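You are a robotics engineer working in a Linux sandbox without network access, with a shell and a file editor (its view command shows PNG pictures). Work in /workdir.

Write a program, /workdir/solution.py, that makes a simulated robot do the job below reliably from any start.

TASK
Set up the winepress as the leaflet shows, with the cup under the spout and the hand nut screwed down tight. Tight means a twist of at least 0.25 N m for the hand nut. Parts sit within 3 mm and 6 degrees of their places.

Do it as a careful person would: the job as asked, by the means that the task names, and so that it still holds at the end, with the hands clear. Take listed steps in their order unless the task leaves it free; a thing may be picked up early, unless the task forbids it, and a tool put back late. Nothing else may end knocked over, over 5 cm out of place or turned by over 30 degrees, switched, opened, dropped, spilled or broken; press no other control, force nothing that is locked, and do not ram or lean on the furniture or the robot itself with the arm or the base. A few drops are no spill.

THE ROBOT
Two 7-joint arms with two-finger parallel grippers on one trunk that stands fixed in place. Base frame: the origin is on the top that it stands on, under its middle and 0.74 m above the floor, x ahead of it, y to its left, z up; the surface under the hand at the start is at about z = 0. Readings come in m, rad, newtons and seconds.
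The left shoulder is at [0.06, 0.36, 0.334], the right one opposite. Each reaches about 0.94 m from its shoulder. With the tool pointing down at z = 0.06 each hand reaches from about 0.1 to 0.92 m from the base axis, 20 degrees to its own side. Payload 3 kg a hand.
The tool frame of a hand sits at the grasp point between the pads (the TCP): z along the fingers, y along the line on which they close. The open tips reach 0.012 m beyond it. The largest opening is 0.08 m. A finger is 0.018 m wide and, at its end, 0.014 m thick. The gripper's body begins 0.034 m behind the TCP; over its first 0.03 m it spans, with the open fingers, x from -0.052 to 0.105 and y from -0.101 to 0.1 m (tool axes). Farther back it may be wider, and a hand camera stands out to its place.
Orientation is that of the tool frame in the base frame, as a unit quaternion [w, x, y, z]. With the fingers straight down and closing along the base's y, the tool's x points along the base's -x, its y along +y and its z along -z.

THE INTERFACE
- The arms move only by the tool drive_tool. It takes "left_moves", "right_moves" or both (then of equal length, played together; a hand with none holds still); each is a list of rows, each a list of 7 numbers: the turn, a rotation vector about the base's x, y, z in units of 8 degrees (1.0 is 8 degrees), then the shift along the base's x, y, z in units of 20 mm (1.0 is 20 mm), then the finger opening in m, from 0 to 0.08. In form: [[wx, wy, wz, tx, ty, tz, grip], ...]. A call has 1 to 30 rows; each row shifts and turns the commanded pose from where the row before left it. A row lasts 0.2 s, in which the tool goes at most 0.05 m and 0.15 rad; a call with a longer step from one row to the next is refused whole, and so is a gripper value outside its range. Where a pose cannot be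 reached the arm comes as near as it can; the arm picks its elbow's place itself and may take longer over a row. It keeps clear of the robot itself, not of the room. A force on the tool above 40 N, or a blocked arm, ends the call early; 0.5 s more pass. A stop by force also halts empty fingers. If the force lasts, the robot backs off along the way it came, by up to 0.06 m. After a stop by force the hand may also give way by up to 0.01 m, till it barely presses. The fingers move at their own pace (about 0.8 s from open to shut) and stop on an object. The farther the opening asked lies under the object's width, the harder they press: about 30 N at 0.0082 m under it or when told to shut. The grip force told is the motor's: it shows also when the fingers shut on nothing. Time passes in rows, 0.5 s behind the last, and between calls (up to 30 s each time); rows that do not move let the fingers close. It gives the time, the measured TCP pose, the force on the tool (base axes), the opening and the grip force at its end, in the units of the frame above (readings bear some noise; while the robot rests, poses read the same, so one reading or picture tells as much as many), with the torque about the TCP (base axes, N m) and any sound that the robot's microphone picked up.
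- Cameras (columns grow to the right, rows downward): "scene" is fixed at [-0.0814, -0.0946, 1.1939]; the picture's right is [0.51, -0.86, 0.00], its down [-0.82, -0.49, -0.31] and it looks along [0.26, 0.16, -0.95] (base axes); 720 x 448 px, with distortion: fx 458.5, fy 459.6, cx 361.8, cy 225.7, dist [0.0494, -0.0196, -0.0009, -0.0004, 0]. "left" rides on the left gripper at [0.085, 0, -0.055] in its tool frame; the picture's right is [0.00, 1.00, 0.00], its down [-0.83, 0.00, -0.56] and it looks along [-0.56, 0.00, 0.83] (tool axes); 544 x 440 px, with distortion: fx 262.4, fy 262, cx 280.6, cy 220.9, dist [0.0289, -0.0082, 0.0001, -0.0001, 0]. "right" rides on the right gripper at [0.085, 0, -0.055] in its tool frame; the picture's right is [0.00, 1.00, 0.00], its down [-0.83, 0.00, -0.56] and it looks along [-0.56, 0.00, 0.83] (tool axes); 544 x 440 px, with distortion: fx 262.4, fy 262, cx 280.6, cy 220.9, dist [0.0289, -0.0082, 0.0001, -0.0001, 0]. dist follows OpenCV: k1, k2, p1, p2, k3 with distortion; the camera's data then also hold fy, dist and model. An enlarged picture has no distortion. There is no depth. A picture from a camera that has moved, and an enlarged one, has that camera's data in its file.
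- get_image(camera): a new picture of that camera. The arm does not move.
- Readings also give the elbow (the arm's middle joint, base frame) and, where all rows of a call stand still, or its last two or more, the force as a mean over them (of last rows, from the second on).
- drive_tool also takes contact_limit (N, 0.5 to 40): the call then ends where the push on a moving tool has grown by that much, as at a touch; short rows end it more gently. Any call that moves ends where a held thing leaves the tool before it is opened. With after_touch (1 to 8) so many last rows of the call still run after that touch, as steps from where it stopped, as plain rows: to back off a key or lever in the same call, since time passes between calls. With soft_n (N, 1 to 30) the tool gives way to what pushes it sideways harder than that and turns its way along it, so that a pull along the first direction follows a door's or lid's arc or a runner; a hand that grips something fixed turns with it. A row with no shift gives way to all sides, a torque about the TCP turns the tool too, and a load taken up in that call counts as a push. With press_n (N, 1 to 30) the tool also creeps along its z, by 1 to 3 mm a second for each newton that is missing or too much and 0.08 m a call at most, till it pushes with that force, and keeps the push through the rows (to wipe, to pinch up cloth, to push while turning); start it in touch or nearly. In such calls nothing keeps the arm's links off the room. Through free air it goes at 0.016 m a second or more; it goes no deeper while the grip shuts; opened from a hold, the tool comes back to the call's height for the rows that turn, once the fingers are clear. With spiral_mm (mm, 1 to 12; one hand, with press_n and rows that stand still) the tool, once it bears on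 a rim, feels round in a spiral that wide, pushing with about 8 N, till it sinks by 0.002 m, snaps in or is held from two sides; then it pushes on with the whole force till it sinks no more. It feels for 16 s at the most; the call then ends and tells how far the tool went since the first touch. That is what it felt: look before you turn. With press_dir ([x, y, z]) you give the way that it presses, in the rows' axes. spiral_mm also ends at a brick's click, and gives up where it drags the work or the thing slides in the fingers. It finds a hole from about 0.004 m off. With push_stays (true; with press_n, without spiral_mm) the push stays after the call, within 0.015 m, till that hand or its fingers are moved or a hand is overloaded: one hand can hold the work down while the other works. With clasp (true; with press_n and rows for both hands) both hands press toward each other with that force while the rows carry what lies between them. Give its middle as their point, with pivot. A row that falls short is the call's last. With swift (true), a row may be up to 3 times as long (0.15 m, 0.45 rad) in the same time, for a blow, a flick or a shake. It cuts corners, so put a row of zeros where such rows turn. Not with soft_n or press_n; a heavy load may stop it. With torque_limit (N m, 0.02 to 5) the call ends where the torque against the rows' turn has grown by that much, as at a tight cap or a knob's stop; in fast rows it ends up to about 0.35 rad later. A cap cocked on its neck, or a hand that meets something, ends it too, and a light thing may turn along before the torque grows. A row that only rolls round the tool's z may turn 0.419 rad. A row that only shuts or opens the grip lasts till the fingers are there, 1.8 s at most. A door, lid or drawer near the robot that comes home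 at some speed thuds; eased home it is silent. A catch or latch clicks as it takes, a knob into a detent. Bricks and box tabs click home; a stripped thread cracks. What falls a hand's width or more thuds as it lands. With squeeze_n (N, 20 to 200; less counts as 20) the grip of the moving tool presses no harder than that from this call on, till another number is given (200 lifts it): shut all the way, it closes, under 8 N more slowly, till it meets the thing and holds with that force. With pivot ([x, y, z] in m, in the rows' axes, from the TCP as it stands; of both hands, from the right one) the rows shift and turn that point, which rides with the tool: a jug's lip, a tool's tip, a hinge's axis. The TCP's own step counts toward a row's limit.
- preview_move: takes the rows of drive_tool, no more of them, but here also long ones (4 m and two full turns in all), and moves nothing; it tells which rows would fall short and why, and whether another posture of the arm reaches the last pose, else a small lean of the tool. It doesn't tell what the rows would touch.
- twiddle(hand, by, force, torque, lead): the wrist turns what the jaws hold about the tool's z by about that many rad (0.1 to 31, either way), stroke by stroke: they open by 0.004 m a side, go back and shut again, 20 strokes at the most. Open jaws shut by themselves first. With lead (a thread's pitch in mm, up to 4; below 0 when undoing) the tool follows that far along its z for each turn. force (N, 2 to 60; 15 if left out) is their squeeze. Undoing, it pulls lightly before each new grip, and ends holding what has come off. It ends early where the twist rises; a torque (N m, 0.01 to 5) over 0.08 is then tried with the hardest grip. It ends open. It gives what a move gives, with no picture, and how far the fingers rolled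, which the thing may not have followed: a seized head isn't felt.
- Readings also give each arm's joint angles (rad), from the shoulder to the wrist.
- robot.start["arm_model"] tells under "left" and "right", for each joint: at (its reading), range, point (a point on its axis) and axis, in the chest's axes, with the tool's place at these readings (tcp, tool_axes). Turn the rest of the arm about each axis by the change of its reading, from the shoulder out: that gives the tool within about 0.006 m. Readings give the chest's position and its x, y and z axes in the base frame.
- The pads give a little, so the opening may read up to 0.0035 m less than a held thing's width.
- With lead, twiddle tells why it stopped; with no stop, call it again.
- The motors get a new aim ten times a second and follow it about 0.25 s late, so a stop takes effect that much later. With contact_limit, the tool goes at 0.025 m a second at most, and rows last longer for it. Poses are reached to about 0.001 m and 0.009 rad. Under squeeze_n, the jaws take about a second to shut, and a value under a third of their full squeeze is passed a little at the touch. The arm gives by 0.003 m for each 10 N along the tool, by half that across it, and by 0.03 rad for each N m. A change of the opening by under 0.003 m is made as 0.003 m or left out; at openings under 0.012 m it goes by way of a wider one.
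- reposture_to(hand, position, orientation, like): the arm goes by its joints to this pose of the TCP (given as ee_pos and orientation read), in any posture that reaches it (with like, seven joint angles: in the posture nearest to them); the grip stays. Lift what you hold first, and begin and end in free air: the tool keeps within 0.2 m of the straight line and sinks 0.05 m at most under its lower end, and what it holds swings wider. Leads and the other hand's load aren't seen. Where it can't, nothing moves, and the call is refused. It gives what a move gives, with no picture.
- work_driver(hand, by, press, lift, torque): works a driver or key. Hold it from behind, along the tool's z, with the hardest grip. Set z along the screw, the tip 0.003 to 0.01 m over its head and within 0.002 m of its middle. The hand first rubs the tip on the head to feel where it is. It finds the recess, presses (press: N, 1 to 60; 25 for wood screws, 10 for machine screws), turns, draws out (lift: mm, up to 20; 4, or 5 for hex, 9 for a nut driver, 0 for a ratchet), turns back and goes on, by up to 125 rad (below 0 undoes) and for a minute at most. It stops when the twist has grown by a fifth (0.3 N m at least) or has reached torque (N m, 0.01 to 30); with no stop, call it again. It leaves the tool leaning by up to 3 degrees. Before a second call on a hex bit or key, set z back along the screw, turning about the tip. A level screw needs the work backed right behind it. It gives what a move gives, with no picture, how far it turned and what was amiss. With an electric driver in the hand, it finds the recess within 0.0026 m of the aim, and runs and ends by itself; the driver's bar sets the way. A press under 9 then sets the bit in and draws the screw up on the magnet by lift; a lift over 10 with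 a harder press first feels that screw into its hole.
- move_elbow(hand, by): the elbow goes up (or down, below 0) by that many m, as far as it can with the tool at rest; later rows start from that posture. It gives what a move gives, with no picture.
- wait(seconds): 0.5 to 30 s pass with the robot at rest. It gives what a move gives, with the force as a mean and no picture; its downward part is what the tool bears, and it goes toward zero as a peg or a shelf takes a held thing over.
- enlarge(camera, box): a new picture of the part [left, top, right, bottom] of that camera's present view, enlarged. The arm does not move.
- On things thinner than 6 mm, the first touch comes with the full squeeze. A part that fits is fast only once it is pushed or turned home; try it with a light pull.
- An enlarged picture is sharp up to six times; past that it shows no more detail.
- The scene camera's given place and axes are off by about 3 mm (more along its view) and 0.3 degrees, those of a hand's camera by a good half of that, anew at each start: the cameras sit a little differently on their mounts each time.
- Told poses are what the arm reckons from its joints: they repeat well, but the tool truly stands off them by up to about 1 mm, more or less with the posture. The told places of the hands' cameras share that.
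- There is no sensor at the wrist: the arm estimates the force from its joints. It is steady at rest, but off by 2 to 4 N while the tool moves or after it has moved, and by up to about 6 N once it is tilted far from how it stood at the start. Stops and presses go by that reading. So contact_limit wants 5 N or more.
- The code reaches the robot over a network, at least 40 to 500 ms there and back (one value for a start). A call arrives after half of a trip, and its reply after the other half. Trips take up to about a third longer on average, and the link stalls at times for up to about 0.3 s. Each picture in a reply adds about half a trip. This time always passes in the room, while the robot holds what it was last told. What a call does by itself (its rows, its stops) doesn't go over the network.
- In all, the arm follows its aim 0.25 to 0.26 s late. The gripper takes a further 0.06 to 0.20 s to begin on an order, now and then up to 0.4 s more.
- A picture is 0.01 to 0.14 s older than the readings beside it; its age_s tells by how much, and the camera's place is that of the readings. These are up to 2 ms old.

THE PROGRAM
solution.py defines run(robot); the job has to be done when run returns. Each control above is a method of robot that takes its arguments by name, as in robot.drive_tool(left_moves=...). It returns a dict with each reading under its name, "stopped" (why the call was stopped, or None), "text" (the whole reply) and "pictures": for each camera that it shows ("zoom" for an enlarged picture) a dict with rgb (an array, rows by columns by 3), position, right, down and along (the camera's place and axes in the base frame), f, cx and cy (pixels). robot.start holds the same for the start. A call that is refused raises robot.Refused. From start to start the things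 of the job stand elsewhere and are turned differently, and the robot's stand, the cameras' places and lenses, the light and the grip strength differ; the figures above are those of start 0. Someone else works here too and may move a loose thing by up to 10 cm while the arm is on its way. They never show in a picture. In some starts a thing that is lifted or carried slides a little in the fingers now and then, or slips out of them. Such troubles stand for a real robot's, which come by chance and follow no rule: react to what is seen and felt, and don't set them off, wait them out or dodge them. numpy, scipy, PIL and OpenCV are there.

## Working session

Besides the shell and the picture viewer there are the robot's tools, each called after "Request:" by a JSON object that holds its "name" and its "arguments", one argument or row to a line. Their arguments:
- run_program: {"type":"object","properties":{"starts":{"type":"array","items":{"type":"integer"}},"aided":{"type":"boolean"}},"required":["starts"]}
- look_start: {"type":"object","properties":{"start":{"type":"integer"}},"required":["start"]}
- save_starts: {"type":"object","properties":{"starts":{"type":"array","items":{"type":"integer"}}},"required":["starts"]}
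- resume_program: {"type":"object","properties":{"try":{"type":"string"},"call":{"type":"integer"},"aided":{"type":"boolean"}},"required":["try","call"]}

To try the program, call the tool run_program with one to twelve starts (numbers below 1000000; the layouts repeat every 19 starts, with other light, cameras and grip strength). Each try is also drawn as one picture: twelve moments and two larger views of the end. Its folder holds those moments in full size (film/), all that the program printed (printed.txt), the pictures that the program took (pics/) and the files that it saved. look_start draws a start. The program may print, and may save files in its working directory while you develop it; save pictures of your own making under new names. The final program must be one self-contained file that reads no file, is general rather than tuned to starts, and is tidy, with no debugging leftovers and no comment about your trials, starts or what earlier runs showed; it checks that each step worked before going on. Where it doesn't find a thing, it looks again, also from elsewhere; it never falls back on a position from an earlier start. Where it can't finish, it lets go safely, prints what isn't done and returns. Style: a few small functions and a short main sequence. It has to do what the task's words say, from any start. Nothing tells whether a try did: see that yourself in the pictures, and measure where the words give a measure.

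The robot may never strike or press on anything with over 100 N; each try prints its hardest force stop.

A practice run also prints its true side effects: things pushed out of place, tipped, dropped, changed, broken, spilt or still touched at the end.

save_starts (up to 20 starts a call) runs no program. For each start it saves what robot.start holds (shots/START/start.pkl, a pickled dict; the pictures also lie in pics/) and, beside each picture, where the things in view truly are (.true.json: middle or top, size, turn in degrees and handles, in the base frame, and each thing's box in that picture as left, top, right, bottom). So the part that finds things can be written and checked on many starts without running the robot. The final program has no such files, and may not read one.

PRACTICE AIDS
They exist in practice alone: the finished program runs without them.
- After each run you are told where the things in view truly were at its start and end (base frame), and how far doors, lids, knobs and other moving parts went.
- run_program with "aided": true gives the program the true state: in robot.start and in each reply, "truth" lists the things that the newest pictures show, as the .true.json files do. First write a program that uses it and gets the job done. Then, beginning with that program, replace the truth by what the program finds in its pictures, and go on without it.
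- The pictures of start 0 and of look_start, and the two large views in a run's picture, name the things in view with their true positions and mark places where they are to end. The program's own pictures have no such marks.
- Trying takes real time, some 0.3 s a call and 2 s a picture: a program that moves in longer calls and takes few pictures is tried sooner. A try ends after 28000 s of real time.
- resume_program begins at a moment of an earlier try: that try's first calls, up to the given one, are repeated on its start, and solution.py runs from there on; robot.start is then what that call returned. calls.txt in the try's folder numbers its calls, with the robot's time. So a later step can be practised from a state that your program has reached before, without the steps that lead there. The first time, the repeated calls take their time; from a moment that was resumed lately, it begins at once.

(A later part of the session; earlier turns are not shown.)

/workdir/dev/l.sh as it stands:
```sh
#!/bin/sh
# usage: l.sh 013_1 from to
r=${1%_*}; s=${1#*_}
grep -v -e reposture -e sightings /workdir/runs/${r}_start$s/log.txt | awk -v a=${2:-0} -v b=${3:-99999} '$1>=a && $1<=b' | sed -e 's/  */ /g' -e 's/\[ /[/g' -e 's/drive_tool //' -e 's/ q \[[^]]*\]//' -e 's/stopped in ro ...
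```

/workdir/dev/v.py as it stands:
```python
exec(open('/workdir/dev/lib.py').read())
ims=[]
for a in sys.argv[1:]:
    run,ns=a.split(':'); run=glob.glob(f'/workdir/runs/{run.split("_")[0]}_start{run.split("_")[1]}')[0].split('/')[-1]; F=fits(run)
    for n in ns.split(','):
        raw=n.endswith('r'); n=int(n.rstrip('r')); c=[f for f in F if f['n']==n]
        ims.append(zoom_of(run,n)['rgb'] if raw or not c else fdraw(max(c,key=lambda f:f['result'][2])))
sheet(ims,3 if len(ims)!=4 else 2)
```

```bash
cd /workdir && dev/l.sh 021_61 212 224 | cut -c1-190; echo; dev/l.sh 021_66 212 226 | cut -c1-190
```

```text
213 . r [0. 0. 0.] g44 [163.1 83.1 91.1 179.9 -20. -13.3] w43.6 F [-1.2 -1.1 1.9] 
215 fit pick BLOCK 1.00 [215.9 67.1 0.2 0. 0. 166.9] moved [0.2 -0.8 0.3] truth-est [1.1 -0.1 -0.2] yaw -13.0 tilt 0
216 . r [5.5 -4.9 -23.9] g44 [167.8 78. 68.2 -180. -20.1 -13.4] w43.6 F [-1.2 -0.9 1.8] 
217 . r [15.3 -3.2 -42.6] g44 [183.5 74.7 25.1 180. -20. -13. ] w43.6 F [-2. -0.2 0.6] 
218 . r [0. 0. 0.] g0 [183.5 74.7 25.1 180. -20. -13. ] w0.0 F [-1.8 -0.3 0.4] 
219 . r [0. 0. 0.] g44 [183.5 74.7 25. 180. -20. -13. ] w44.3 F [-2. -0.2 0.6] 
219 ! pick the fingers did not close on the block
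219 ! fetch the fingers did not close on the block
219 > recover
220 . r [-15.7 3.3 43.2] g44 [167.9 78.8 68.2 -179.8 -20. -13.5] w44.3 F [-1.8 -1.9 -0.7] 
221 . r [-5.3 4.4 23.5] g44 [163. 82.6 92.2 -179.8 -20. -13.5] w44.3 F [-1.1 -2.1 -0.7] 

213 . l [0. 0. 0.] g44 [213.4 -189.8 92.8 -179.8 0.1 -81.2] w44.3 F [-1.1 0.2 0.4] 
215 fit pick BLOCK 0.99 [218.2 -229.7 0.1 -0. -0. 98.6] moved [0.7 -0.2 0.2] truth-est [0.8 0.7 -0.1] yaw -81.0 tilt 0
216 . l [0.4 0. -25. ] g44 [212.9 -190.2 68.5 179.6 -0.1 -81.3] w44.3 F [0. -0.7 1. ] 
217 . l [-0.7 0.1 -45.4] g44 [211.6 -190.3 22.9 -179.9 0.1 -81.8] w44.3 F [-0.5 0.5 1.2] 
218 . l [0. 0. 0.] g0 [211.6 -190.4 23. -179.9 0.1 -81.8] w19.7 F [-0.5 0.3 1.2] 
219 . l [0.6 0.2 60.1] g0 [212.6 -189.9 82.5 -179.7 -0.1 -81.3] w19.7 F [-0.1 -0.4 -0.1] 
220 fit load BLOCK 0.18 [35.5 21.8 0.4 -90. -0. -180. ] moved [-0.5 0.4 0.4] 
220 fit load BLOCK 0.16 [36.3 21.4 -1.9 -90. -0. 180. ] moved [0.2 -0. 0.1] 
220 fit load BLOCK 0.23 [35.5 21.8 1.6 -90. 0. -180. ] moved [-0.5 0.4 -0.4] 
220 fit load BLOCK 0.21 [41.1 1.4 -0.1 -90. -0.1 158. ] moved [-0.2 0.4 -0.1] 
220 fit load BLOCK 0.29 [32.8 1.8 0.2 -90.1 -0. 154. ] moved [-1.1 0.9 0.2] 
220 fit load BLOCK 0.11 [35.9 2.3 0. -90. 0. 149.7] moved [0.2 0.9 0. ] 
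220 ! load the block does not show in the hand
220 ! pick the block does not show in the hand
220 ! fetch the block does not show in the hand
220 > recover
221 fit load BLOCK 0.18 [35.5 21.8 0.4 -90. -0. 180. ] moved [-0.5 0.4 0.4] 
221 fit load BLOCK 0.13 [38.5 20.4 -2. -90. -0. -179.9] moved [0.9 -0.2 0. ] 
221 fit load BLOCK 0.23 [35.5 21.8 1.6 -90. 0.1 180. ] moved [-0.5 0.4 -0.4] 
221 fit load BLOCK 0.22 [39.5 2.2 0. -90. -0.1 157.9] moved [1.2 -0.4 0. ] 
221 fit load BLOCK 0.29 [33.2 1.3 -0.1 -90. 0. 153.7] moved [-0.8 0.4 -0.1] 
221 fit load BLOCK 0.08 [35.1 1.3 -0.2 -90. -0. 150.4] moved [-0.5 -0.2 -0.2] 
221 ! load the block does not show in the hand
221 > set_down left
224 fit load BLOCK 0.18 [35.7 21.8 0.4 -90. -0.1 -179.9] moved [-0.3 0.4 0.4] 
224 fit load BLOCK 0.17 [36.9 21.2 -1.9 -90. -0. -179.9] moved [0.2 -0.2 0.1] 
224 fit load BLOCK 0.23 [36.2 21.6 1.6 -90. 0.1 -179.9] moved [0.2 0.2 -0.4] 
224 fit load BLOCK 0.21 [36.4 4.5 0.7 -90. 0.1 158.8] moved [-0.2 0.4 0.7] 
224 fit load BLOCK 0.30 [34.5 1. 0.2 -90. -0. 154. ] moved [-0.9 0.1 0.2] 
224 fit load BLOCK 0.13 [35.2 2.1 -0.1 -90. -0. 150.3] moved [-0.3 0.6 -0.1] 
224 ! load the block does not show in the hand
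225 . l [1.2 -0. -40.3] g0 [305.7 -229.8 43.2 179.9 -0.1 -30.1] w19.7 F [-1.1 -0.5 0. ] 
226 . l [-0.3 -0.2 -22.2] g0 [305.1 -230.6 23. -179.9 0.1 -29.7] w19.7 F [-1.4 0.2 2.9] STOP touch
```

```bash
cd /workdir && export OMP_NUM_THREADS=1 && dev/l.sh 021_66 226 262 | cut -c1-170 | grep -v "fit load" | head -50; python dev/v.py 021_66:215,220r,224r
```

```text
226 . l [-0.3 -0.2 -22.2] g0 [305.1 -230.6 23. -179.9 0.1 -29.7] w19.7 F [-1.4 0.2 2.9] STOP touch
227 . l [0.3 0.6 -2. ] g0 [304.9 -230.1 23. -179.8 -0. -30.2] w19.7 F [-2. 0. 6.8] 
228 . l [0. 0. 0.] g32 [304.6 -230. 22.7 -179.8 -0. -30.2] w31.6 F [-1.4 -0.3 2.1] 
229 . l [-0.1 -0.2 70. ] g32 [305.5 -229.4 91.3 -179.8 -0. -30.2] w31.6 F [-0.4 -0.5 1.1] 
229 > fetch upper blocks
229 > pick right 1.81
234 . r [0. 0. 0.] g44 [390.7 -279.2 91.5 -179.9 -20. 149.8] w44.3 F [0. 0.7 0.8] 
236 fit pick BLOCK 0.43 [328.3 -243.4 0. -0. -0. -30. ] moved [0.9 -0.6 0. ] truth-est [-52.3 30.4 -0. ] yaw -30.0 tilt 0
236 fit pick BLOCK 0.43 [328.3 -243.5 0.2 -0. -0. -30. ] moved [0. -0. 0.2] truth-est [-52.3 30.5 -0.2] yaw -30.0 tilt 0
236 fit pick BLOCK 0.43 [328.6 -243.6 0.8 -0. -0.6 -30. ] moved [0.2 -0.1 0.8] truth-est [-52.5 30.6 -0.8] yaw -30.0 tilt 0
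236 fit pick BLOCK 0.25 [327.4 -241.9 8. 0.6 7.5 -30.3] moved [-0.5 1.1 -6.9] truth-est [-52.8 29.9 -7.9] yaw -30.0 tilt 0
236 fit pick BLOCK 0.25 [327.1 -242.3 7.8 -0.6 7.6 -30.2] moved [-0.3 0.7 -2.1] truth-est [-52.7 30. -7.7] yaw -30.0 tilt 0
236 fit pick BLOCK 0.44 [328.7 -243.8 1.2 -0.4 -0.9 -30. ] moved [-0.4 0.1 -8.5] truth-est [-52.6 30.7 -1.2] yaw -30.0 tilt 0
236 fit pick BLOCK 0.36 [331.4 -245.2 7. -0.8 -9. -29.5] moved [0.4 -0.1 -8. ] truth-est [-53.7 31.1 -6.8] yaw -30.0 tilt 0
236 fit pick BLOCK 0.43 [328.9 -243.7 1.4 0.2 -1.1 -30. ] moved [-0.3 0.2 -8.4] truth-est [-52.6 30.6 -1.4] yaw -30.0 tilt 0
236 fit pick BLOCK 0.23 [327.4 -237.6 4.3 12.7 10.8 -30.8] moved [-1. 2.5 -6. ] truth-est [-52. 28.3 -3.8] yaw -30.0 tilt 0
236 ! pick the block is no longer where it was
236 ! fetch the block is no longer where it was
236 > recover
239 > scan right
241 fit scan BLOCK 0.99 [276.7 -213.2 -0.1 -0. 0. 150. ] moved [0.7 -0.2 -0.1] truth-est [-0.7 0.2 0.1] yaw -30.0 tilt 0
241 fit scan BLOCK 0.35 [272.9 -209.3 50. 96. -90. 51.5] moved [-0.3 1.3 -0. ] truth-est [-7.8 3.2 -37. ] yaw -30.0 tilt 0
241 fit scan BLOCK 0.47 [270.3 -221.4 10. 90. -0. 149.9] moved [-0.1 0.5 0. ] truth-est [-0.8 -2.8 3. ] yaw -30.0 tilt 0
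241 > fetch upper blocks
241 > pick right 1.62
245 fit pick BLOCK 0.99 [554.3 -52.1 -0.3 0. -0. -84.9] moved [-0.4 -0.4 -0.3] truth-est [-0.2 1.1 0.3] yaw 95.0 tilt 0
246 . r [-0.3 8.1 -24.4] g44 [558.6 -101.7 67.7 179.9 -19.9 95.3] w44.3 F [0. 1.2 0.4] 
247 . r [-1.4 16. -42.6] g44 [557. -84.9 24.7 180. -20.4 94.8] w44.3 F [0. -0.5 0.1] 
248 . r [0. 0. 0.] g0 [557. -85. 24.8 180. -20.4 94.8] w19.4 F [0.4 -0.5 0.4] 
249 . r [0.2 -0.7 60.2] g0 [556.9 -85.8 85.4 -180. -20. 95.1] w19.4 F [0.8 1.4 0.1] 
250 load [22.1 -0.3 35.3 179.9 20.3 179.7] truth-est [-1. 1.1 0.5] yaw 95.0 tilt 0
250 > place upper blocks right 1.80
255 load [22.1 -0.4 35.4 179.8 20.4 179.7] truth-est [-1.3 0.2 1. ] yaw -90.0 tilt 0
256 . r [-0.2 0.1 -82. ] g0 [365.1 82.9 212.8 -179.9 -20.4 -90.3] w19.4 F [0.6 0.1 1.3] 
257 load [22. -0.3 35.4 179.9 20.6 179.7] truth-est [-1.1 1. 0.8] yaw -90.0 tilt 0
258 fit press PRESS 0.80 [396.1 49.2 -0.4 0.1 -0. -90. ] moved [1.1 -0.7 -0.5] 
259 . r [0.8 -0.7 -0.7] g0 [365.6 82.6 212.1 179.5 -20.4 -90. ] w19.4 F [0.2 0.1 0.9] 
260 load [22. -0.3 35.5 179.8 20.7 179.7] truth-est [-0.6 0.7 0.3] yaw -90.0 tilt 0
261 fit press PRESS 0.81 [395.9 49. -0.2 0. 0. -90. ] moved [0.8 -0.9 -0.3] 
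262 . r [-0. -0.3 -17.2] g0 [366. 82.1 197. -179.9 -20.4 -90.4] w19.4 F [-0.5 -0.9 6.9] 
```

View /workdir/my/m.png

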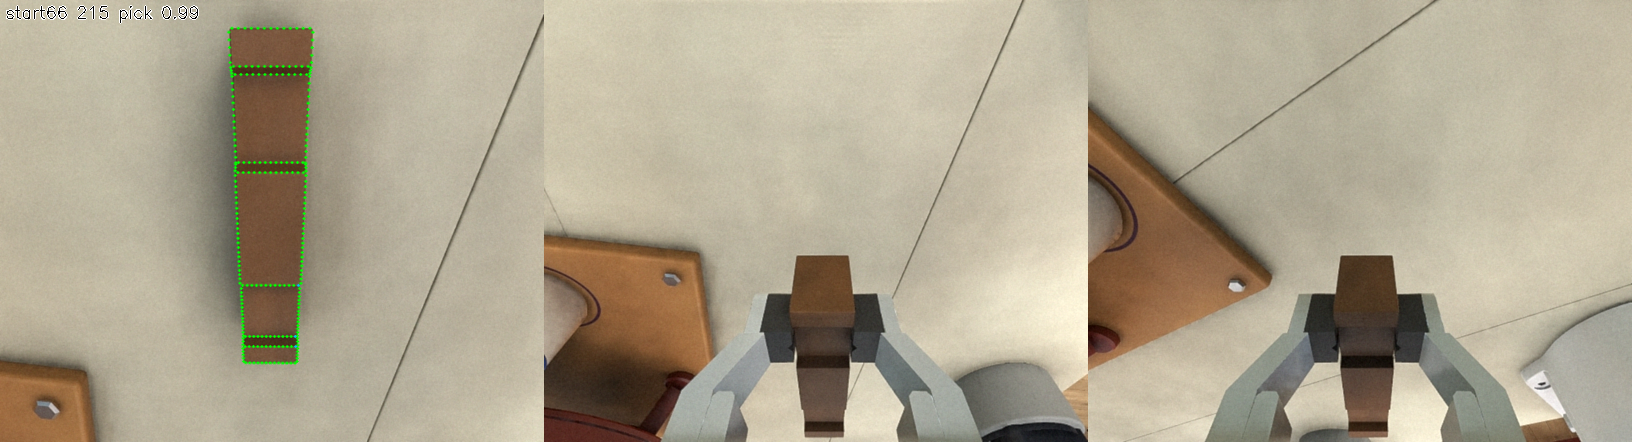

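Request:
{"name": "run_program", "arguments": {
  "starts": [100,101,102,103,104,105,106,107,108,109,110,111]
}}

```text
start 100: the program ran to its end; ended at 724 s after 383 calls; force stops 0; side effects: none; picture: runs/022_start100/film.png
truly, at the start (base frame, m): half board middle [0.387, 0.395, 0.015], turned 150.0 degrees; notched block middle [0.129, 0.125, 0.013], turned -83.0 degrees; notched block middle [0.33, -0.341, 0.013], turned 66.0 degrees; half board middle [0.485, 0.222, 0.015], turned -165.0 degrees; notched block middle [0.074, -0.123, 0.013], turned -30.0 degrees; notched block middle [0.199, -0.23, 0.013], turned 54.0 degrees; pressure plate middle [0.418, -0.127, 0.011], turned 107.0 degrees; thick washer middle [0.584, 0.155, 0.012], turned -166.0 degrees; enamel cup middle [0.328, -0.219, 0.02], turned -168.0 degrees; hand nut middle [0.698, 0.278, 0.012], turned 22.0 degrees; leaflet middle [0.749, 0.083, 0.133], turned -137.0 degrees; peg rest middle [0.584, 0.155, 0.007], turned -166.0 degrees
truly, at the end (base frame, m): half board middle [0.34, 0.014, 0.155], turned -135.0 degrees; notched block middle [0.336, 0.06, 0.167], turned -45.0 degrees; notched block middle [0.294, 0.018, 0.167], turned 135.0 degrees; half board middle [0.289, 0.064, 0.155], turned 44.0 degrees; notched block middle [0.336, 0.018, 0.185], turned -135.0 degrees; notched block middle [0.293, 0.06, 0.185], turned -135.0 degrees; pressure plate middle [0.315, 0.039, 0.208], turned 55.0 degrees; thick washer middle [0.315, 0.039, 0.222], turned 101.0 degrees; enamel cup middle [0.211, -0.065, 0.032], turned 56.0 degrees; hand nut middle [0.315, 0.039, 0.238], turned -162.0 degrees
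half boards: the half board slipped in the left hand and fell
half boards: the half board slipped in the left hand and fell

start 101: the program ran to its end; ended at 511 s after 285 calls; force stops 0; side effects: none; picture: runs/022_start101/film.png
truly, at the start (base frame, m): half board middle [0.195, 0.288, 0.015], turned -73.0 degrees; notched block middle [0.177, -0.029, 0.013], turned -114.0 degrees; notched block middle [0.2, -0.203, 0.013], turned 167.0 degrees; half board middle [0.361, 0.28, 0.015], turned -69.0 degrees; notched block middle [0.557, -0.009, 0.013], turned -97.0 degrees; notched block middle [0.532, -0.279, 0.013], turned -135.0 degrees; pressure plate middle [0.528, 0.245, 0.011], turned -90.0 degrees; thick washer middle [0.548, 0.335, 0.012], turned -90.0 degrees; enamel cup middle [0.619, -0.161, 0.02], turned -20.0 degrees; hand nut middle [0.374, 0.528, 0.012], turned 58.0 degrees; leaflet middle [0.707, 0.319, 0.133], turned -91.0 degrees; peg rest middle [0.548, 0.335, 0.007], turned -90.0 degrees
truly, at the end (base frame, m): half board middle [0.429, 0.049, 0.155], turned -90.0 degrees; notched block middle [0.395, 0.02, 0.167], turned 179.0 degrees; notched block middle [0.395, 0.08, 0.167], turned -179.0 degrees; half board middle [0.36, 0.05, 0.155], turned 90.0 degrees; notched block middle [0.558, 0.032, 0.013], turned -111.0 degrees; notched block middle [0.365, 0.05, 0.185], turned -90.0 degrees; pressure plate middle [0.528, 0.245, 0.011], turned -90.0 degrees; thick washer middle [0.548, 0.335, 0.012], turned -90.0 degrees; enamel cup middle [0.395, -0.096, 0.032], turned -152.0 degrees; hand nut middle [0.374, 0.528, 0.012], turned 58.0 degrees
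lower blocks: the block slipped in the left hand and fell
upper blocks: the block is no longer where it was
upper blocks: out of reach
upper blocks: out of reach
upper blocks: out of reach
upper blocks: out of reach
upper blocks: out of reach
upper blocks: out of reach
upper blocks: out of reach
upper blocks: out of reach
upper blocks: out of reach
upper blocks: out of reach
upper blocks: out of reach
upper blocks: out of reach
upper blocks: out of reach
upper blocks: out of reach
upper blocks: out of reach
upper blocks: out of reach
upper blocks: out of reach
upper blocks: out of reach
upper blocks: out of reach
upper blocks: out of reach
upper blocks: out of reach
Not done: upper blocks, pressure plate, washer, hand nut, cup still under the spout, tightening (upper blocks: too many tries)

start 102: the program ran to its end; ended at 759 s after 371 calls; force stops 0; side effects: none; picture: runs/022_start102/film.png
truly, at the start (base frame, m): half board middle [0.302, 0.367, 0.015], turned 97.0 degrees; notched block middle [0.234, 0.004, 0.013], turned 94.0 degrees; notched block middle [0.229, -0.23, 0.013], turned -92.0 degrees; half board middle [0.397, 0.388, 0.015], turned -85.0 degrees; notched block middle [0.606, 0.018, 0.013], turned -151.0 degrees; notched block middle [0.372, -0.178, 0.013], turned 32.0 degrees; pressure plate middle [0.618, 0.191, 0.011], turned 103.0 degrees; thick washer middle [0.492, 0.406, 0.012], turned -64.0 degrees; enamel cup middle [0.541, -0.166, 0.02], turned 113.0 degrees; hand nut middle [0.387, 0.532, 0.012], turned -142.0 degrees; leaflet middle [0.672, 0.493, 0.133], turned -86.0 degrees; peg rest middle [0.492, 0.406, 0.007], turned -64.0 degrees
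truly, at the end (base frame, m): half board middle [0.43, 0.15, 0.155], turned -90.0 degrees; notched block middle [0.425, 0.15, 0.185], turned 90.0 degrees; notched block middle [0.365, 0.15, 0.185], turned 90.0 degrees; half board middle [0.36, 0.15, 0.155], turned 90.0 degrees; notched block middle [0.395, 0.12, 0.167], turned -180.0 degrees; notched block middle [0.395, 0.18, 0.167], turned 0.0 degrees; pressure plate middle [0.394, 0.15, 0.208], turned 115.0 degrees; thick washer middle [0.395, 0.15, 0.222], turned 2.0 degrees; enamel cup middle [0.395, 0.003, 0.032], turned 179.0 degrees; hand nut middle [0.395, 0.15, 0.238], turned 111.0 degrees

start 103: the program ran to its end; ended at 802 s after 387 calls; force stops 0; side effects: none; picture: runs/022_start103/film.png
truly, at the start (base frame, m): half board middle [0.226, 0.254, 0.015], turned 137.0 degrees; notched block middle [0.211, -0.115, 0.013], turned -174.0 degrees; notched block middle [0.385, -0.221, 0.013], turned -42.0 degrees; half board middle [0.316, 0.546, 0.015], turned 175.0 degrees; notched block middle [0.592, -0.032, 0.013], turned -83.0 degrees; pressure plate middle [0.494, 0.264, 0.011], turned -93.0 degrees; thick washer middle [0.444, 0.373, 0.012], turned -93.0 degrees; enamel cup middle [0.643, -0.196, 0.02], turned 51.0 degrees; hand nut middle [0.332, 0.4, 0.012], turned -32.0 degrees
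truly, at the end (base frame, m): half board middle [0.431, 0.05, 0.155], turned -90.0 degrees; notched block middle [0.395, 0.079, 0.167], turned 0.0 degrees; notched block middle [0.395, 0.019, 0.167], turned 0.0 degrees; half board middle [0.36, 0.049, 0.155], turned 90.0 degrees; notched block middle [0.365, 0.049, 0.185], turned -90.0 degrees; notched block middle [0.426, 0.049, 0.185], turned -90.0 degrees; pressure plate middle [0.395, 0.05, 0.208], turned -156.0 degrees; thick washer middle [0.395, 0.049, 0.222], turned -116.0 degrees; enamel cup middle [0.395, -0.096, 0.032], turned 148.0 degrees; hand nut middle [0.395, 0.05, 0.238], turned 63.0 degrees
half boards: the half board is no longer where it was
half boards: reposture_to was refused: it found no way there; nothing moved

start 104: the program ran to its end; ended at 775 s after 361 calls; force stops 0; side effects: none; picture: runs/022_start104/film.png
truly, at the start (base frame, m): half board middle [0.268, 0.339, 0.015], turned -22.0 degrees; notched block middle [0.554, -0.051, 0.013], turned 95.0 degrees; notched block middle [0.219, -0.229, 0.013], turned -81.0 degrees; half board middle [0.399, 0.261, 0.015], turned -97.0 degrees; notched block middle [0.363, -0.224, 0.013], turned 111.0 degrees; notched block middle [0.607, -0.26, 0.013], turned -18.0 degrees; pressure plate middle [0.643, 0.085, 0.011], turned -105.0 degrees; thick washer middle [0.494, 0.405, 0.012], turned -121.0 degrees; enamel cup middle [0.162, -0.102, 0.02], turned -67.0 degrees; hand nut middle [0.373, 0.446, 0.012], turned -31.0 degrees; leaflet middle [0.699, 0.388, 0.133], turned -89.0 degrees
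truly, at the end (base frame, m): half board middle [0.431, 0.051, 0.155], turned -90.0 degrees; notched block middle [0.365, 0.05, 0.185], turned 90.0 degrees; notched block middle [0.426, 0.05, 0.185], turned 89.0 degrees; half board middle [0.361, 0.049, 0.155], turned 90.0 degrees; notched block middle [0.395, 0.079, 0.167], turned 0.0 degrees; notched block middle [0.396, 0.02, 0.167], turned 0.0 degrees; pressure plate middle [0.395, 0.05, 0.208], turned -115.0 degrees; thick washer middle [0.395, 0.05, 0.222], turned 35.0 degrees; enamel cup middle [0.396, -0.097, 0.032], turned -114.0 degrees; hand nut middle [0.395, 0.05, 0.238], turned -127.0 degrees
half boards: the half board is no longer where it was

start 105: the program ran to its end; ended at 868 s after 388 calls; force stops 0; side effects: none; picture: runs/022_start105/film.png
truly, at the start (base frame, m): half board middle [0.226, 0.026, 0.015], turned -87.0 degrees; notched block middle [0.252, -0.11, 0.013], turned -107.0 degrees; notched block middle [0.238, -0.289, 0.013], turned -91.0 degrees; half board middle [0.325, 0.297, 0.015], turned -59.0 degrees; notched block middle [0.542, -0.229, 0.013], turned 44.0 degrees; notched block middle [0.419, -0.344, 0.013], turned -3.0 degrees; pressure plate middle [0.334, 0.451, 0.011], turned -145.0 degrees; thick washer middle [0.436, 0.295, 0.012], turned -98.0 degrees; enamel cup middle [0.381, -0.257, 0.02], turned 104.0 degrees; hand nut middle [0.139, 0.139, 0.012], turned -73.0 degrees; leaflet middle [0.657, 0.411, 0.133], turned -92.0 degrees; peg rest middle [0.436, 0.295, 0.007], turned -98.0 degrees
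truly, at the end (base frame, m): half board middle [0.361, 0.05, 0.155], turned 90.0 degrees; notched block middle [0.425, 0.05, 0.185], turned -90.0 degrees; notched block middle [0.365, 0.05, 0.185], turned 90.0 degrees; half board middle [0.43, 0.05, 0.155], turned -90.0 degrees; notched block middle [0.395, 0.08, 0.167], turned 179.0 degrees; notched block middle [0.395, 0.02, 0.167], turned -1.0 degrees; pressure plate middle [0.396, 0.05, 0.208], turned 7.0 degrees; thick washer middle [0.395, 0.05, 0.222], turned -90.0 degrees; enamel cup middle [0.395, -0.096, 0.032], turned -3.0 degrees; hand nut middle [0.395, 0.05, 0.238], turned -178.0 degrees

start 106: the program ran to its end; ended at 869 s after 368 calls; force stops 0; side effects: none; picture: runs/022_start106/film.png
truly, at the start (base frame, m): half board middle [0.111, 0.201, 0.015], turned 86.0 degrees; notched block middle [0.244, -0.047, 0.013], turned 48.0 degrees; notched block middle [0.28, -0.476, 0.013], turned 58.0 degrees; half board middle [0.283, 0.192, 0.015], turned -111.0 degrees; notched block middle [0.335, -0.394, 0.013], turned -3.0 degrees; notched block middle [0.17, -0.161, 0.013], turned 87.0 degrees; pressure plate middle [0.52, 0.166, 0.011], turned -81.0 degrees; thick washer middle [0.407, 0.263, 0.012], turned -94.0 degrees; enamel cup middle [0.374, -0.304, 0.02], turned 61.0 degrees
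truly, at the end (base frame, m): half board middle [0.36, -0.05, 0.155], turned 90.0 degrees; notched block middle [0.425, -0.05, 0.185], turned 90.0 degrees; notched block middle [0.365, -0.05, 0.185], turned -90.0 degrees; half board middle [0.43, -0.05, 0.155], turned -90.0 degrees; notched block middle [0.395, -0.08, 0.167], turned 0.0 degrees; notched block middle [0.395, -0.02, 0.167], turned -180.0 degrees; pressure plate middle [0.395, -0.05, 0.208], turned -177.0 degrees; thick washer middle [0.395, -0.049, 0.222], turned -6.0 degrees; enamel cup middle [0.395, -0.197, 0.032], turned 28.0 degrees; hand nut middle [0.395, -0.05, 0.238], turned 0.0 degrees
lower blocks: the block is no longer where it was
washer: the washer slipped in the right hand and fell

start 107: the program ran to its end; ended at 753 s after 377 calls; force stops 0; side effects: none; picture: runs/022_start107/film.png
truly, at the start (base frame, m): half board middle [0.181, 0.273, 0.015], turned 173.0 degrees; notched block middle [0.182, 0.097, 0.013], turned 92.0 degrees; notched block middle [0.239, -0.013, 0.013], turned -106.0 degrees; half board middle [0.359, 0.455, 0.015], turned -84.0 degrees; notched block middle [0.421, -0.269, 0.013], turned 91.0 degrees; notched block middle [0.403, -0.122, 0.013], turned -131.0 degrees; pressure plate middle [0.486, 0.583, 0.011], turned 136.0 degrees; thick washer middle [0.457, 0.395, 0.012], turned -102.0 degrees; enamel cup middle [0.186, -0.142, 0.02], turned 0.0 degrees; leaflet middle [0.673, 0.407, 0.133], turned -94.0 degrees; peg rest middle [0.457, 0.395, 0.007], turned -102.0 degrees
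truly, at the end (base frame, m): half board middle [0.431, 0.15, 0.155], turned -90.0 degrees; notched block middle [0.425, 0.15, 0.185], turned 90.0 degrees; notched block middle [0.395, 0.12, 0.167], turned 0.0 degrees; half board middle [0.359, 0.15, 0.155], turned 90.0 degrees; notched block middle [0.395, 0.18, 0.167], turned 180.0 degrees; notched block middle [0.365, 0.15, 0.185], turned -90.0 degrees; pressure plate middle [0.395, 0.151, 0.208], turned -159.0 degrees; thick washer middle [0.395, 0.15, 0.222], turned 29.0 degrees; enamel cup middle [0.395, 0.003, 0.032], turned -61.0 degrees; hand nut middle [0.395, 0.15, 0.238], turned -68.0 degrees
half boards: no free route for the right arm
hand nut: reposture_to was refused: it found no way there; nothing moved
hand nut: reposture_to was refused: it found no way there; nothing moved
hand nut: reposture_to was refused: it found no way there; nothing moved
hand nut: reposture_to was refused: it found no way there; nothing moved

start 108: the program ran to its end; ended at 794 s after 403 calls; force stops 0; side effects: none; picture: runs/022_start108/film.png
truly, at the start (base frame, m): half board middle [0.153, 0.138, 0.015], turned -76.0 degrees; notched block middle [0.603, -0.274, 0.013], turned -17.0 degrees; notched block middle [0.398, -0.419, 0.013], turned 16.0 degrees; half board middle [0.34, 0.289, 0.015], turned -114.0 degrees; notched block middle [0.12, -0.023, 0.013], turned -154.0 degrees; notched block middle [0.271, -0.234, 0.013], turned 106.0 degrees; pressure plate middle [0.568, 0.054, 0.011], turned -94.0 degrees; thick washer middle [0.449, 0.389, 0.012], turned -93.0 degrees; enamel cup middle [0.525, -0.069, 0.02], turned -172.0 degrees; hand nut middle [0.235, 0.316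, 0.012], turned 10.0 degrees; leaflet middle [0.625, 0.412, 0.133], turned -96.0 degrees
truly, at the end (base frame, m): half board middle [0.38, 0.051, 0.155], turned -90.0 degrees; notched block middle [0.345, 0.08, 0.167], turned 0.0 degrees; notched block middle [0.315, 0.05, 0.185], turned 90.0 degrees; half board middle [0.31, 0.05, 0.155], turned 89.0 degrees; notched block middle [0.375, 0.05, 0.185], turned -90.0 degrees; notched block middle [0.345, 0.02, 0.167], turned 0.0 degrees; pressure plate middle [0.345, 0.05, 0.208], turned -121.0 degrees; thick washer middle [0.344, 0.05, 0.222], turned 168.0 degrees; enamel cup middle [0.345, -0.096, 0.032], turned 68.0 degrees; hand nut middle [0.345, 0.05, 0.238], turned -8.0 degrees
half boards: the half board is no longer where it was

start 109: the program ran to its end; ended at 699 s after 343 calls; force stops 0; side effects: none; picture: runs/022_start109/film.png
truly, at the start (base frame, m): half board middle [0.358, 0.483, 0.015], turned 42.0 degrees; notched block middle [0.592, -0.313, 0.013], turned 133.0 degrees; notched block middle [0.367, -0.332, 0.013], turned -68.0 degrees; half board middle [0.324, 0.294, 0.015], turned 84.0 degrees; notched block middle [0.284, -0.306, 0.013], turned -98.0 degrees; notched block middle [0.192, -0.068, 0.013], turned 60.0 degrees; pressure plate middle [0.545, 0.006, 0.011], turned -18.0 degrees; thick washer middle [0.422, 0.231, 0.012], turned -107.0 degrees; enamel cup middle [0.475, -0.258, 0.02], turned -162.0 degrees; hand nut middle [0.167, 0.16, 0.012], turned -71.0 degrees; leaflet middle [0.681, 0.346, 0.133], turned -91.0 degrees; peg rest middle [0.422, 0.231, 0.007], turned -107.0 degrees
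truly, at the end (base frame, m): half board middle [0.43, 0.05, 0.155], turned -90.0 degrees; notched block middle [0.395, 0.08, 0.167], turned 0.0 degrees; notched block middle [0.365, 0.05, 0.185], turned 90.0 degrees; half board middle [0.36, 0.05, 0.155], turned 90.0 degrees; notched block middle [0.425, 0.049, 0.185], turned -90.0 degrees; notched block middle [0.395, 0.02, 0.167], turned 180.0 degrees; pressure plate middle [0.395, 0.049, 0.208], turned -1.0 degrees; thick washer middle [0.395, 0.05, 0.222], turned -150.0 degrees; enamel cup middle [0.395, -0.096, 0.032], turned -86.0 degrees; hand nut middle [0.395, 0.05, 0.238], turned 172.0 degrees

start 110: the program ran to its end; ended at 692 s after 337 calls; force stops 0; side effects: none; picture: runs/022_start110/film.png
truly, at the start (base frame, m): notched block middle [0.307, -0.422, 0.013], turned -53.0 degrees; notched block middle [0.44, -0.495, 0.013], turned -165.0 degrees; half board middle [0.354, 0.061, 0.015], turned 149.0 degrees; notched block middle [0.202, -0.197, 0.013], turned -149.0 degrees; notched block middle [0.174, -0.479, 0.013], turned -107.0 degrees; pressure plate middle [0.525, 0.04, 0.011], turned -90.0 degrees; thick washer middle [0.53, 0.131, 0.012], turned -91.0 degrees; enamel cup middle [0.626, -0.32, 0.02], turned 2.0 degrees; hand nut middle [0.384, 0.183, 0.012], turned -84.0 degrees; leaflet middle [0.695, 0.122, 0.133], turned -94.0 degrees; peg rest middle [0.53, 0.131, 0.007], turned -91.0 degrees
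truly, at the end (base frame, m): half board middle [0.361, -0.15, 0.155], turned 90.0 degrees; notched block middle [0.395, -0.18, 0.167], turned 0.0 degrees; notched block middle [0.395, -0.119, 0.167], turned 180.0 degrees; half board middle [0.43, -0.15, 0.155], turned -90.0 degrees; notched block middle [0.365, -0.15, 0.185], turned -90.0 degrees; notched block middle [0.425, -0.15, 0.185], turned 90.0 degrees; pressure plate middle [0.395, -0.15, 0.208], turned -113.0 degrees; thick washer middle [0.396, -0.15, 0.222], turned -137.0 degrees; enamel cup middle [0.395, -0.297, 0.032], turned -10.0 degrees; hand nut middle [0.395, -0.15, 0.238], turned -5.0 degrees

start 111: the program ran to its end; ended at 844 s after 365 calls; force stops 0; side effects: none; picture: runs/022_start111/film.png
truly, at the start (base frame, m): half board middle [0.103, 0.193, 0.015], turned -164.0 degrees; notched block middle [0.415, -0.27, 0.013], turned -143.0 degrees; notched block middle [0.4, -0.412, 0.013], turned -68.0 degrees; half board middle [0.327, 0.284, 0.015], turned -117.0 degrees; notched block middle [0.303, -0.339, 0.013], turned -93.0 degrees; notched block middle [0.58, -0.116, 0.013], turned 169.0 degrees; pressure plate middle [0.619, 0.037, 0.011], turned 83.0 degrees; thick washer middle [0.463, 0.406, 0.012], turned -66.0 degrees; enamel cup middle [0.511, -0.274, 0.02], turned 89.0 degrees; hand nut middle [0.363, 0.472, 0.012], turned 129.0 degrees
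truly, at the end (base frame, m): half board middle [0.43, 0.051, 0.155], turned -89.0 degrees; notched block middle [0.395, 0.08, 0.167], turned 180.0 degrees; notched block middle [0.365, 0.05, 0.185], turned 90.0 degrees; half board middle [0.359, 0.05, 0.155], turned 90.0 degrees; notched block middle [0.425, 0.05, 0.185], turned -90.0 degrees; notched block middle [0.394, 0.02, 0.167], turned 0.0 degrees; pressure plate middle [0.394, 0.05, 0.208], turned 88.0 degrees; thick washer middle [0.395, 0.05, 0.222], turned 49.0 degrees; enamel cup middle [0.395, -0.096, 0.032], turned 12.0 degrees; hand nut middle [0.395, 0.05, 0.238], turned 53.0 degrees
lower blocks: the block is no longer where it was
```

```bash
cd /workdir && export OMP_NUM_THREADS=1 && grep -n "no longer" runs/022_start101/log.txt | head -2; tail -n 100 runs/022_start101/log.txt | cut -c1-170 | head -40; grep -B4 -A1 REFUSED runs/022_start107/log.txt | cut -c1-220; grep -B4 -A1 REFUSED runs/022_start103/log.txt | cut -c1-220
```

```text
443: 276  459.5     ! pick the block is no longer where it was
444: 276  459.5    ! fetch the block is no longer where it was
 283  473.1   > fetch upper blocks
 283  473.1    > shift_part
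 283  473.1     > pick
 283  473.1      ! pick out of reach
 283  473.1     ! shift_part out of reach
 283  473.1    ! fetch out of reach
 283  473.1   > recover
 283  473.1   > fetch upper blocks
 283  473.1    > shift_part
 283  473.1     > pick
 283  473.1      ! pick out of reach
 283  473.1     ! shift_part out of reach
 283  473.1    ! fetch out of reach
 283  473.1   > recover
 283  473.1   > fetch upper blocks
 283  473.1    > shift_part
 283  473.1     > pick
 283  473.1      ! pick out of reach
 283  473.1     ! shift_part out of reach
 283  473.1    ! fetch out of reach
 283  473.1   > recover
 283  473.1   > fetch upper blocks
 283  473.1    > shift_part
 283  473.1     > pick
 283  473.1      ! pick out of reach
 283  473.1     ! shift_part out of reach
 283  473.1    ! fetch out of reach
 283  473.1   > recover
 283  473.1   > fetch upper blocks
 283  473.1    > shift_part
 283  473.1     > pick
 283  473.1      ! pick out of reach
 283  473.1     ! shift_part out of reach
 283  473.1    ! fetch out of reach
 283  473.1   > recover
 283  473.1   > fetch upper blocks
 283  473.1    > shift_part
 283  473.1     > pick
 283  473.1      ! pick out of reach
 283  473.1     ! shift_part out of reach
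 319  503.8   > fetch hand nut
 319  503.8    > pick right 1.77
 320  507.8     . l reposture_to  [195.2 401.7 796.3 168.   11.6 150.3] w62.9 F [-2.5  0.7  1.9] q [-0.31 -0.8   0.    1.45  0.01  2.2  -0.81] 
 321  510.3     . r reposture_to  [ 599.8  -75.5  609.  -174.4    5.7 -105.8] w17.5 F [ 0.5 -1.6  0.2] q [ 0.47  0.19  0.01  1.13  0.    1.68 -0.81] 
 321  510.3     REFUSED reposture_to reposture_to was refused: it found no way there; nothing moved
 321  510.3     ! pick reposture_to was refused: it found no way there; nothing moved
 321  510.3    ! fetch reposture_to was refused: it found no way there; nothing moved
 321  510.3   > recover
 321  510.3   > fetch hand nut
 321  510.3    > pick right 1.65
 321  510.3     REFUSED reposture_to reposture_to was refused: it found no way there; nothing moved
 321  510.3     ! pick reposture_to was refused: it found no way there; nothing moved
 321  510.3    ! fetch reposture_to was refused: it found no way there; nothing moved
 321  510.3   > recover
 321  510.3   > fetch hand nut
 321  510.3    > pick right 1.53
 321  510.3     REFUSED reposture_to reposture_to was refused: it found no way there; nothing moved
 321  510.3     ! pick reposture_to was refused: it found no way there; nothing moved
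 321  510.3    ! fetch reposture_to was refused: it found no way there; nothing moved
 321  510.3   > recover
 321  510.3   > fetch hand nut
 321  510.3    > pick right 1.41
 321  510.3     REFUSED reposture_to reposture_to was refused: it found no way there; nothing moved
 321  510.3     ! pick reposture_to was refused: it found no way there; nothing moved
 156  267.1   > fetch half boards
 156  267.1    > pick left 1.73
 157  272.4     . r reposture_to  [ 195.4 -401.5  795.3 -168.    11.5 -150.3] w49.5 F [0.7 0.7 0.1] q [-0.31 -0.8   0.    1.45  0.01  2.2  -0.8 ] 
 158  275.4     . l reposture_to  [650.4 136.3 588.6 158.5 -28.7  70.1] w38.5 F [ 0.1 -0.6  2.1] q [ 0.27  0.05  0.24  1.5  -0.56  1.3  -1.43] 
 158  275.4     REFUSED reposture_to reposture_to was refused: it found no way there; nothing moved
 158  275.4     ! pick reposture_to was refused: it found no way there; nothing moved
```

View /workdir/runs/022_start101/film.png

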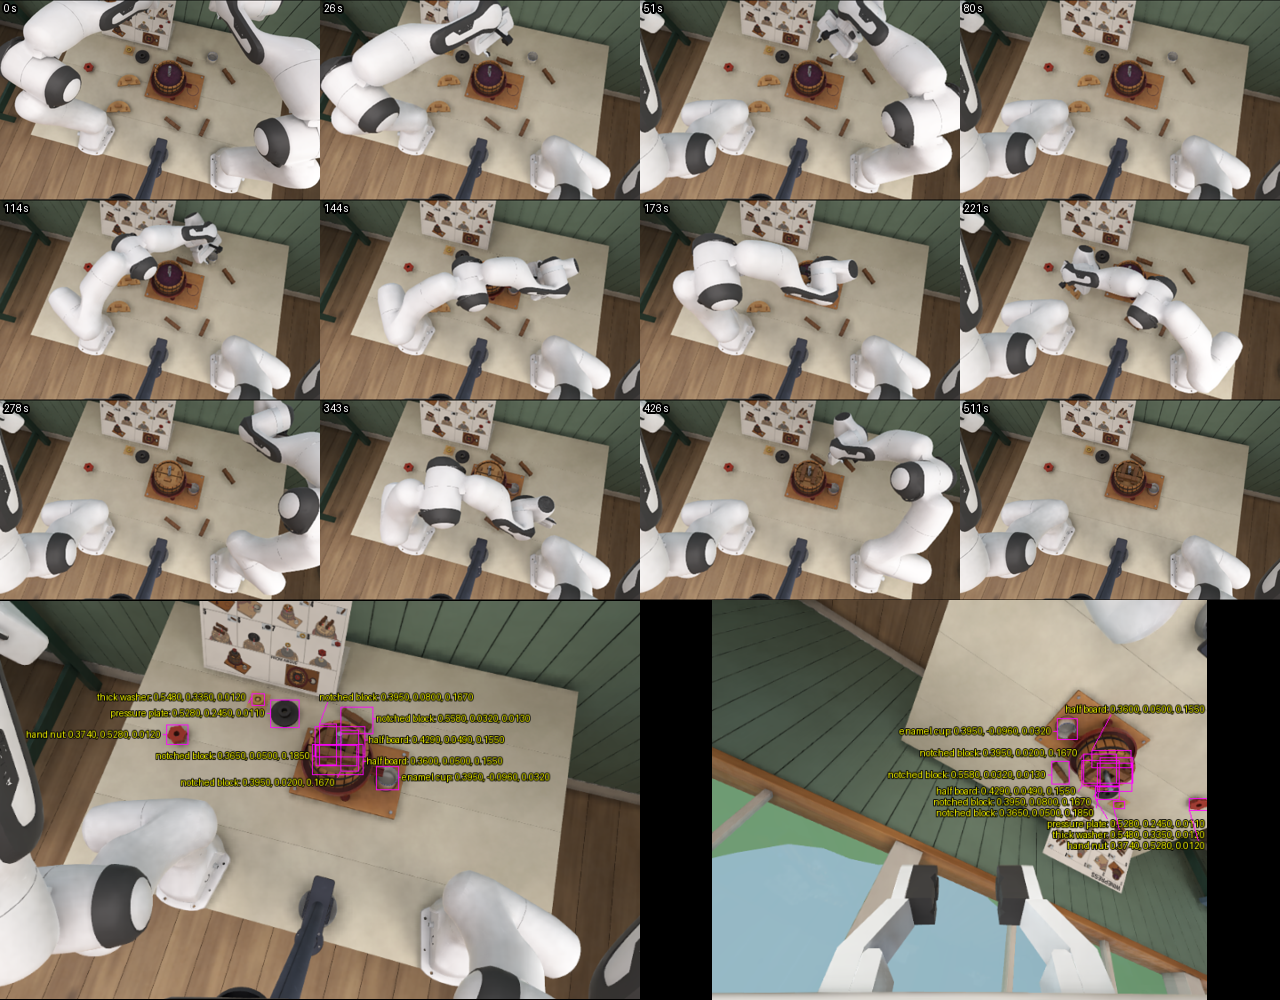

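```bash
cd /workdir && cat dev/t38.py; cat dev/mock.py
```

```text
import sys; A=sys.argv[1:]; sys.argv=sys.argv[:1]
exec(open('/workdir/dev/mock.py').read())
VERB=True
def scenario(s,seed):
    b=bench_of(s); rng=np.random.default_rng(seed)
    for h in b.hands: _set(h,PARKED.copy())
    if not b.leaflet: b.leaflet=Thing(LEAFLET_BULK,b.wall@flat(-0.14,b.press.pose[1,3]+0.33,0,-np.pi/2))
    b.loose=[p for p in b.loose if p.shape in (PLATE,NUT,WASHER)]
    if seed==0:
        b.press.pose=flat(0.3933,0.1498,0,-90.1*DEG)
        T=frame((0.2642,0.073,0.016),Rotation.from_euler('xyz',(82.6,7.7,137),degrees=True).as_rotvec()); b.loose.append(Thing(BLOCK,T))
    else:
        k=[BLOCKS,HALF_BOARDS][seed%2]
        while True:
            a=rng.uniform(0,7); st=k.stances[-1] if rng.random()<0.5 else k.stances[0]
            t=Thing(k.shape,flat(*(b.press.pose[:2,3]+rng.uniform(0.11,0.2)*np.array([np.cos(a),np.sin(a)])),0,rng.uniform(0,7))@st.pose)
            o=[Thing(WALL,b.wall),b.leaflet,Thing(PRESS_BULK,b.press.pose),*b.fixed,*b.loose]
            if 0.002<min(x.distance(apply(t.pose,t.shape.edges[::4,0])).min() for x in o)<0.03: break
        b.loose.append(t)
    return b
def play(s,seed):
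    b=scenario(s,seed); LOG.clear(); t0=time.process_time(); out=io.StringIO(); res='ok'; p=b.loose[-1]
    step=STEPS[3] if p.shape is BLOCK else STEPS[1]; step=Step(step.name,step.kind,step.seats[:1],step.grasps,step.way,step.play)
    globals()['is_filled']=lambda *a: False
    with contextlib.redirect_stdout(out):
        try: do_step(b,step)
        except Stuck as e: res='FAIL'
    from collections import Counter
    print(s,seed,res,show(inverse(b.press.pose)@p.pose).round(),dict(Counter(out.getvalue().split('\n')[:-1])) or '','t%.0f'%(time.process_time()-t0),' '.join(LOG[:8]),flush=True)
for s,seed in eval(A[0]): play(s,seed)
exec(open('/workdir/dev/lib.py').read())
import io,contextlib
LOG=[]; VERB=False
def _set(h,q):
    T=h.arm.forward(q[None])[0][0]
    h.readings.update({f'{h.name}_joint angles':q,f'{h.name}_ee_pos':T[:3,3],f'{h.name}_orientation':np.roll(Rotation.from_matrix(T[:3,:3]).as_quat(),1),'stopped':None})
def _call(self,control,**a):
    self.calls=getattr(self,'calls',0)+1
    if control=='reposture_to':
        q=np.array(a['like']); self.travelled=getattr(self,'travelled',0)+gap(self.pose,self.arm.forward(q[None])[0][0]); _set(self,q)
    elif control=='drive_tool':
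        q=self.posture; T=self.pose
        for r in a[self.name+'_moves']:
            T=T.copy(); T[:3,:3]=Rotation.from_rotvec(np.array(r[:3])*8*DEG).as_matrix()@T[:3,:3]; T[:3,3]+=np.array(r[3:6])*0.02
            q=self.arm.solve(q[None],T[None],3)[0][0]
        _set(self,q); self.readings[self.name+'_grip_width']=r[6] or self.expected
    elif control=='twiddle': return 'rose to the torque'
Hand.call=_call
Hand.picture=lambda self,thing=None: None
def locate(p,parts,*a): return Thing(parts[0].shape,parts[0].pose,1.0)
def look_at_load(b,h): pass
def look_at_press(b,h): return b.press.pose
def check_seat(b,h,w,l=0): b.seated.append(Thing(w.shape,b.press.pose@w.pose))
def survey(b,k): pass
_pick,_set_down,_place=pick,set_down,place
def pick(b,c,part):
    if c: c.hand.expected=c.grasp.width
    LOG.append(f'{KINDS[part.shape].name[:2]}{c.hand.name[0].upper() if c else "?"}{c.comfort:.1f}'); return _pick(b,c,part)
def set_down(b,h,*a):
    LOG.append('down'); return _set_down(b,h,*a)
def place(b,c,*a):
    LOG.append(f'>{c.comfort:.1f}'); return _place(b,c,*a)
def free(b,t):
    o=[Thing(WALL,b.wall),Thing(LEAFLET_BULK,b.leaflet.pose),Thing(PRESS_BULK,b.press.pose),*b.fixed,*b.loose]
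    pts=apply(t.pose,t.shape.edges[::4,0])
    return min(x.distance(pts).min() for x in o)>0.012
def scenario(s,seed):
    b=bench_of(s); rng=np.random.default_rng(abs(seed)*100+s)
    for h in b.hands: _set(h,PARKED.copy())
    if not b.leaflet: b.leaflet=Thing(LEAFLET_BULK,b.wall@flat(-0.14,b.press.pose[1,3]+0.33,0,-np.pi/2))
    for k in KINDS.values():
        while b.lacks(k):
            t=Thing(k.shape,flat(rng.uniform(0.15,0.6),rng.uniform(-0.5,0.5),0,rng.uniform(0,7)))
            if free(b,t): b.loose.append(t)
    if seed>=100:
        for p in [p for p in b.loose if p.shape is BLOCK]:
            b.loose.remove(p)
            for _ in range(100):
                t=Thing(BLOCK,flat(*(p.middle[:2]+rng.normal(size=2)*0.015),0,yaw_of(p.pose)+rng.normal()*0.25)@BLOCKS.stances[2].pose)
                if free(b,t): break
            else: t=p
            b.loose.append(t)
    elif seed>0:
        for p in [b.loose[i] for i in rng.permutation(len(b.loose))[:3]]:
            if p.shape is WASHER: continue
            b.loose.remove(p); k=KINDS[p.shape]
            for _ in range(100):
                a=rng.uniform(0,7); st=k.stances[-1] if p.shape is BLOCK and rng.random()<0.7 else k.stances[rng.integers(len(k.stances))] if TOPPLE else k.stances[0]
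                t=Thing(p.shape,flat(*(p.middle[:2]+rng.uniform(0.03,0.1)*np.array([np.cos(a),np.sin(a)])),0,yaw_of(p.pose)+rng.normal()*0.6)@st.pose)
                if free(b,t): break
            else: t=p
            b.loose.append(t)
    return b
TOPPLE=False
def play(s,seed):
    b=scenario(s,seed); LOG.clear(); t0=time.process_time(); out=io.StringIO(); res='ok'
    with contextlib.redirect_stdout(out):
        try:
            for step in (STEPS[2:4] if seed>=100 else STEPS[:1] if seed<0 else STEPS): do_step(b,step)
        except Stuck as e: res='FAIL %s %s'%(e,[(show(p.pose)[[0,1,3,4,5]].round().tolist()) for p in b.loose if p.shape is step.kind.shape])
    from collections import Counter
    msgs=Counter(out.getvalue().split('\n')[:-1])
    print(s,seed,res,dict(msgs) or '','downs',LOG.count('down'),'calls',sum(getattr(h,'calls',0) for h in b.hands),'t%.0f'%(time.process_time()-t0),' '.join(LOG[:60]) if VERB else '',flush=True)
    return b
if __name__=='__main__' and len(sys.argv)>2:
    VERB='v' in sys.argv; TOPPLE='t' in sys.argv
    for seed in eval(sys.argv[2]):
        for s in eval(sys.argv[1]): play(s,seed)
```

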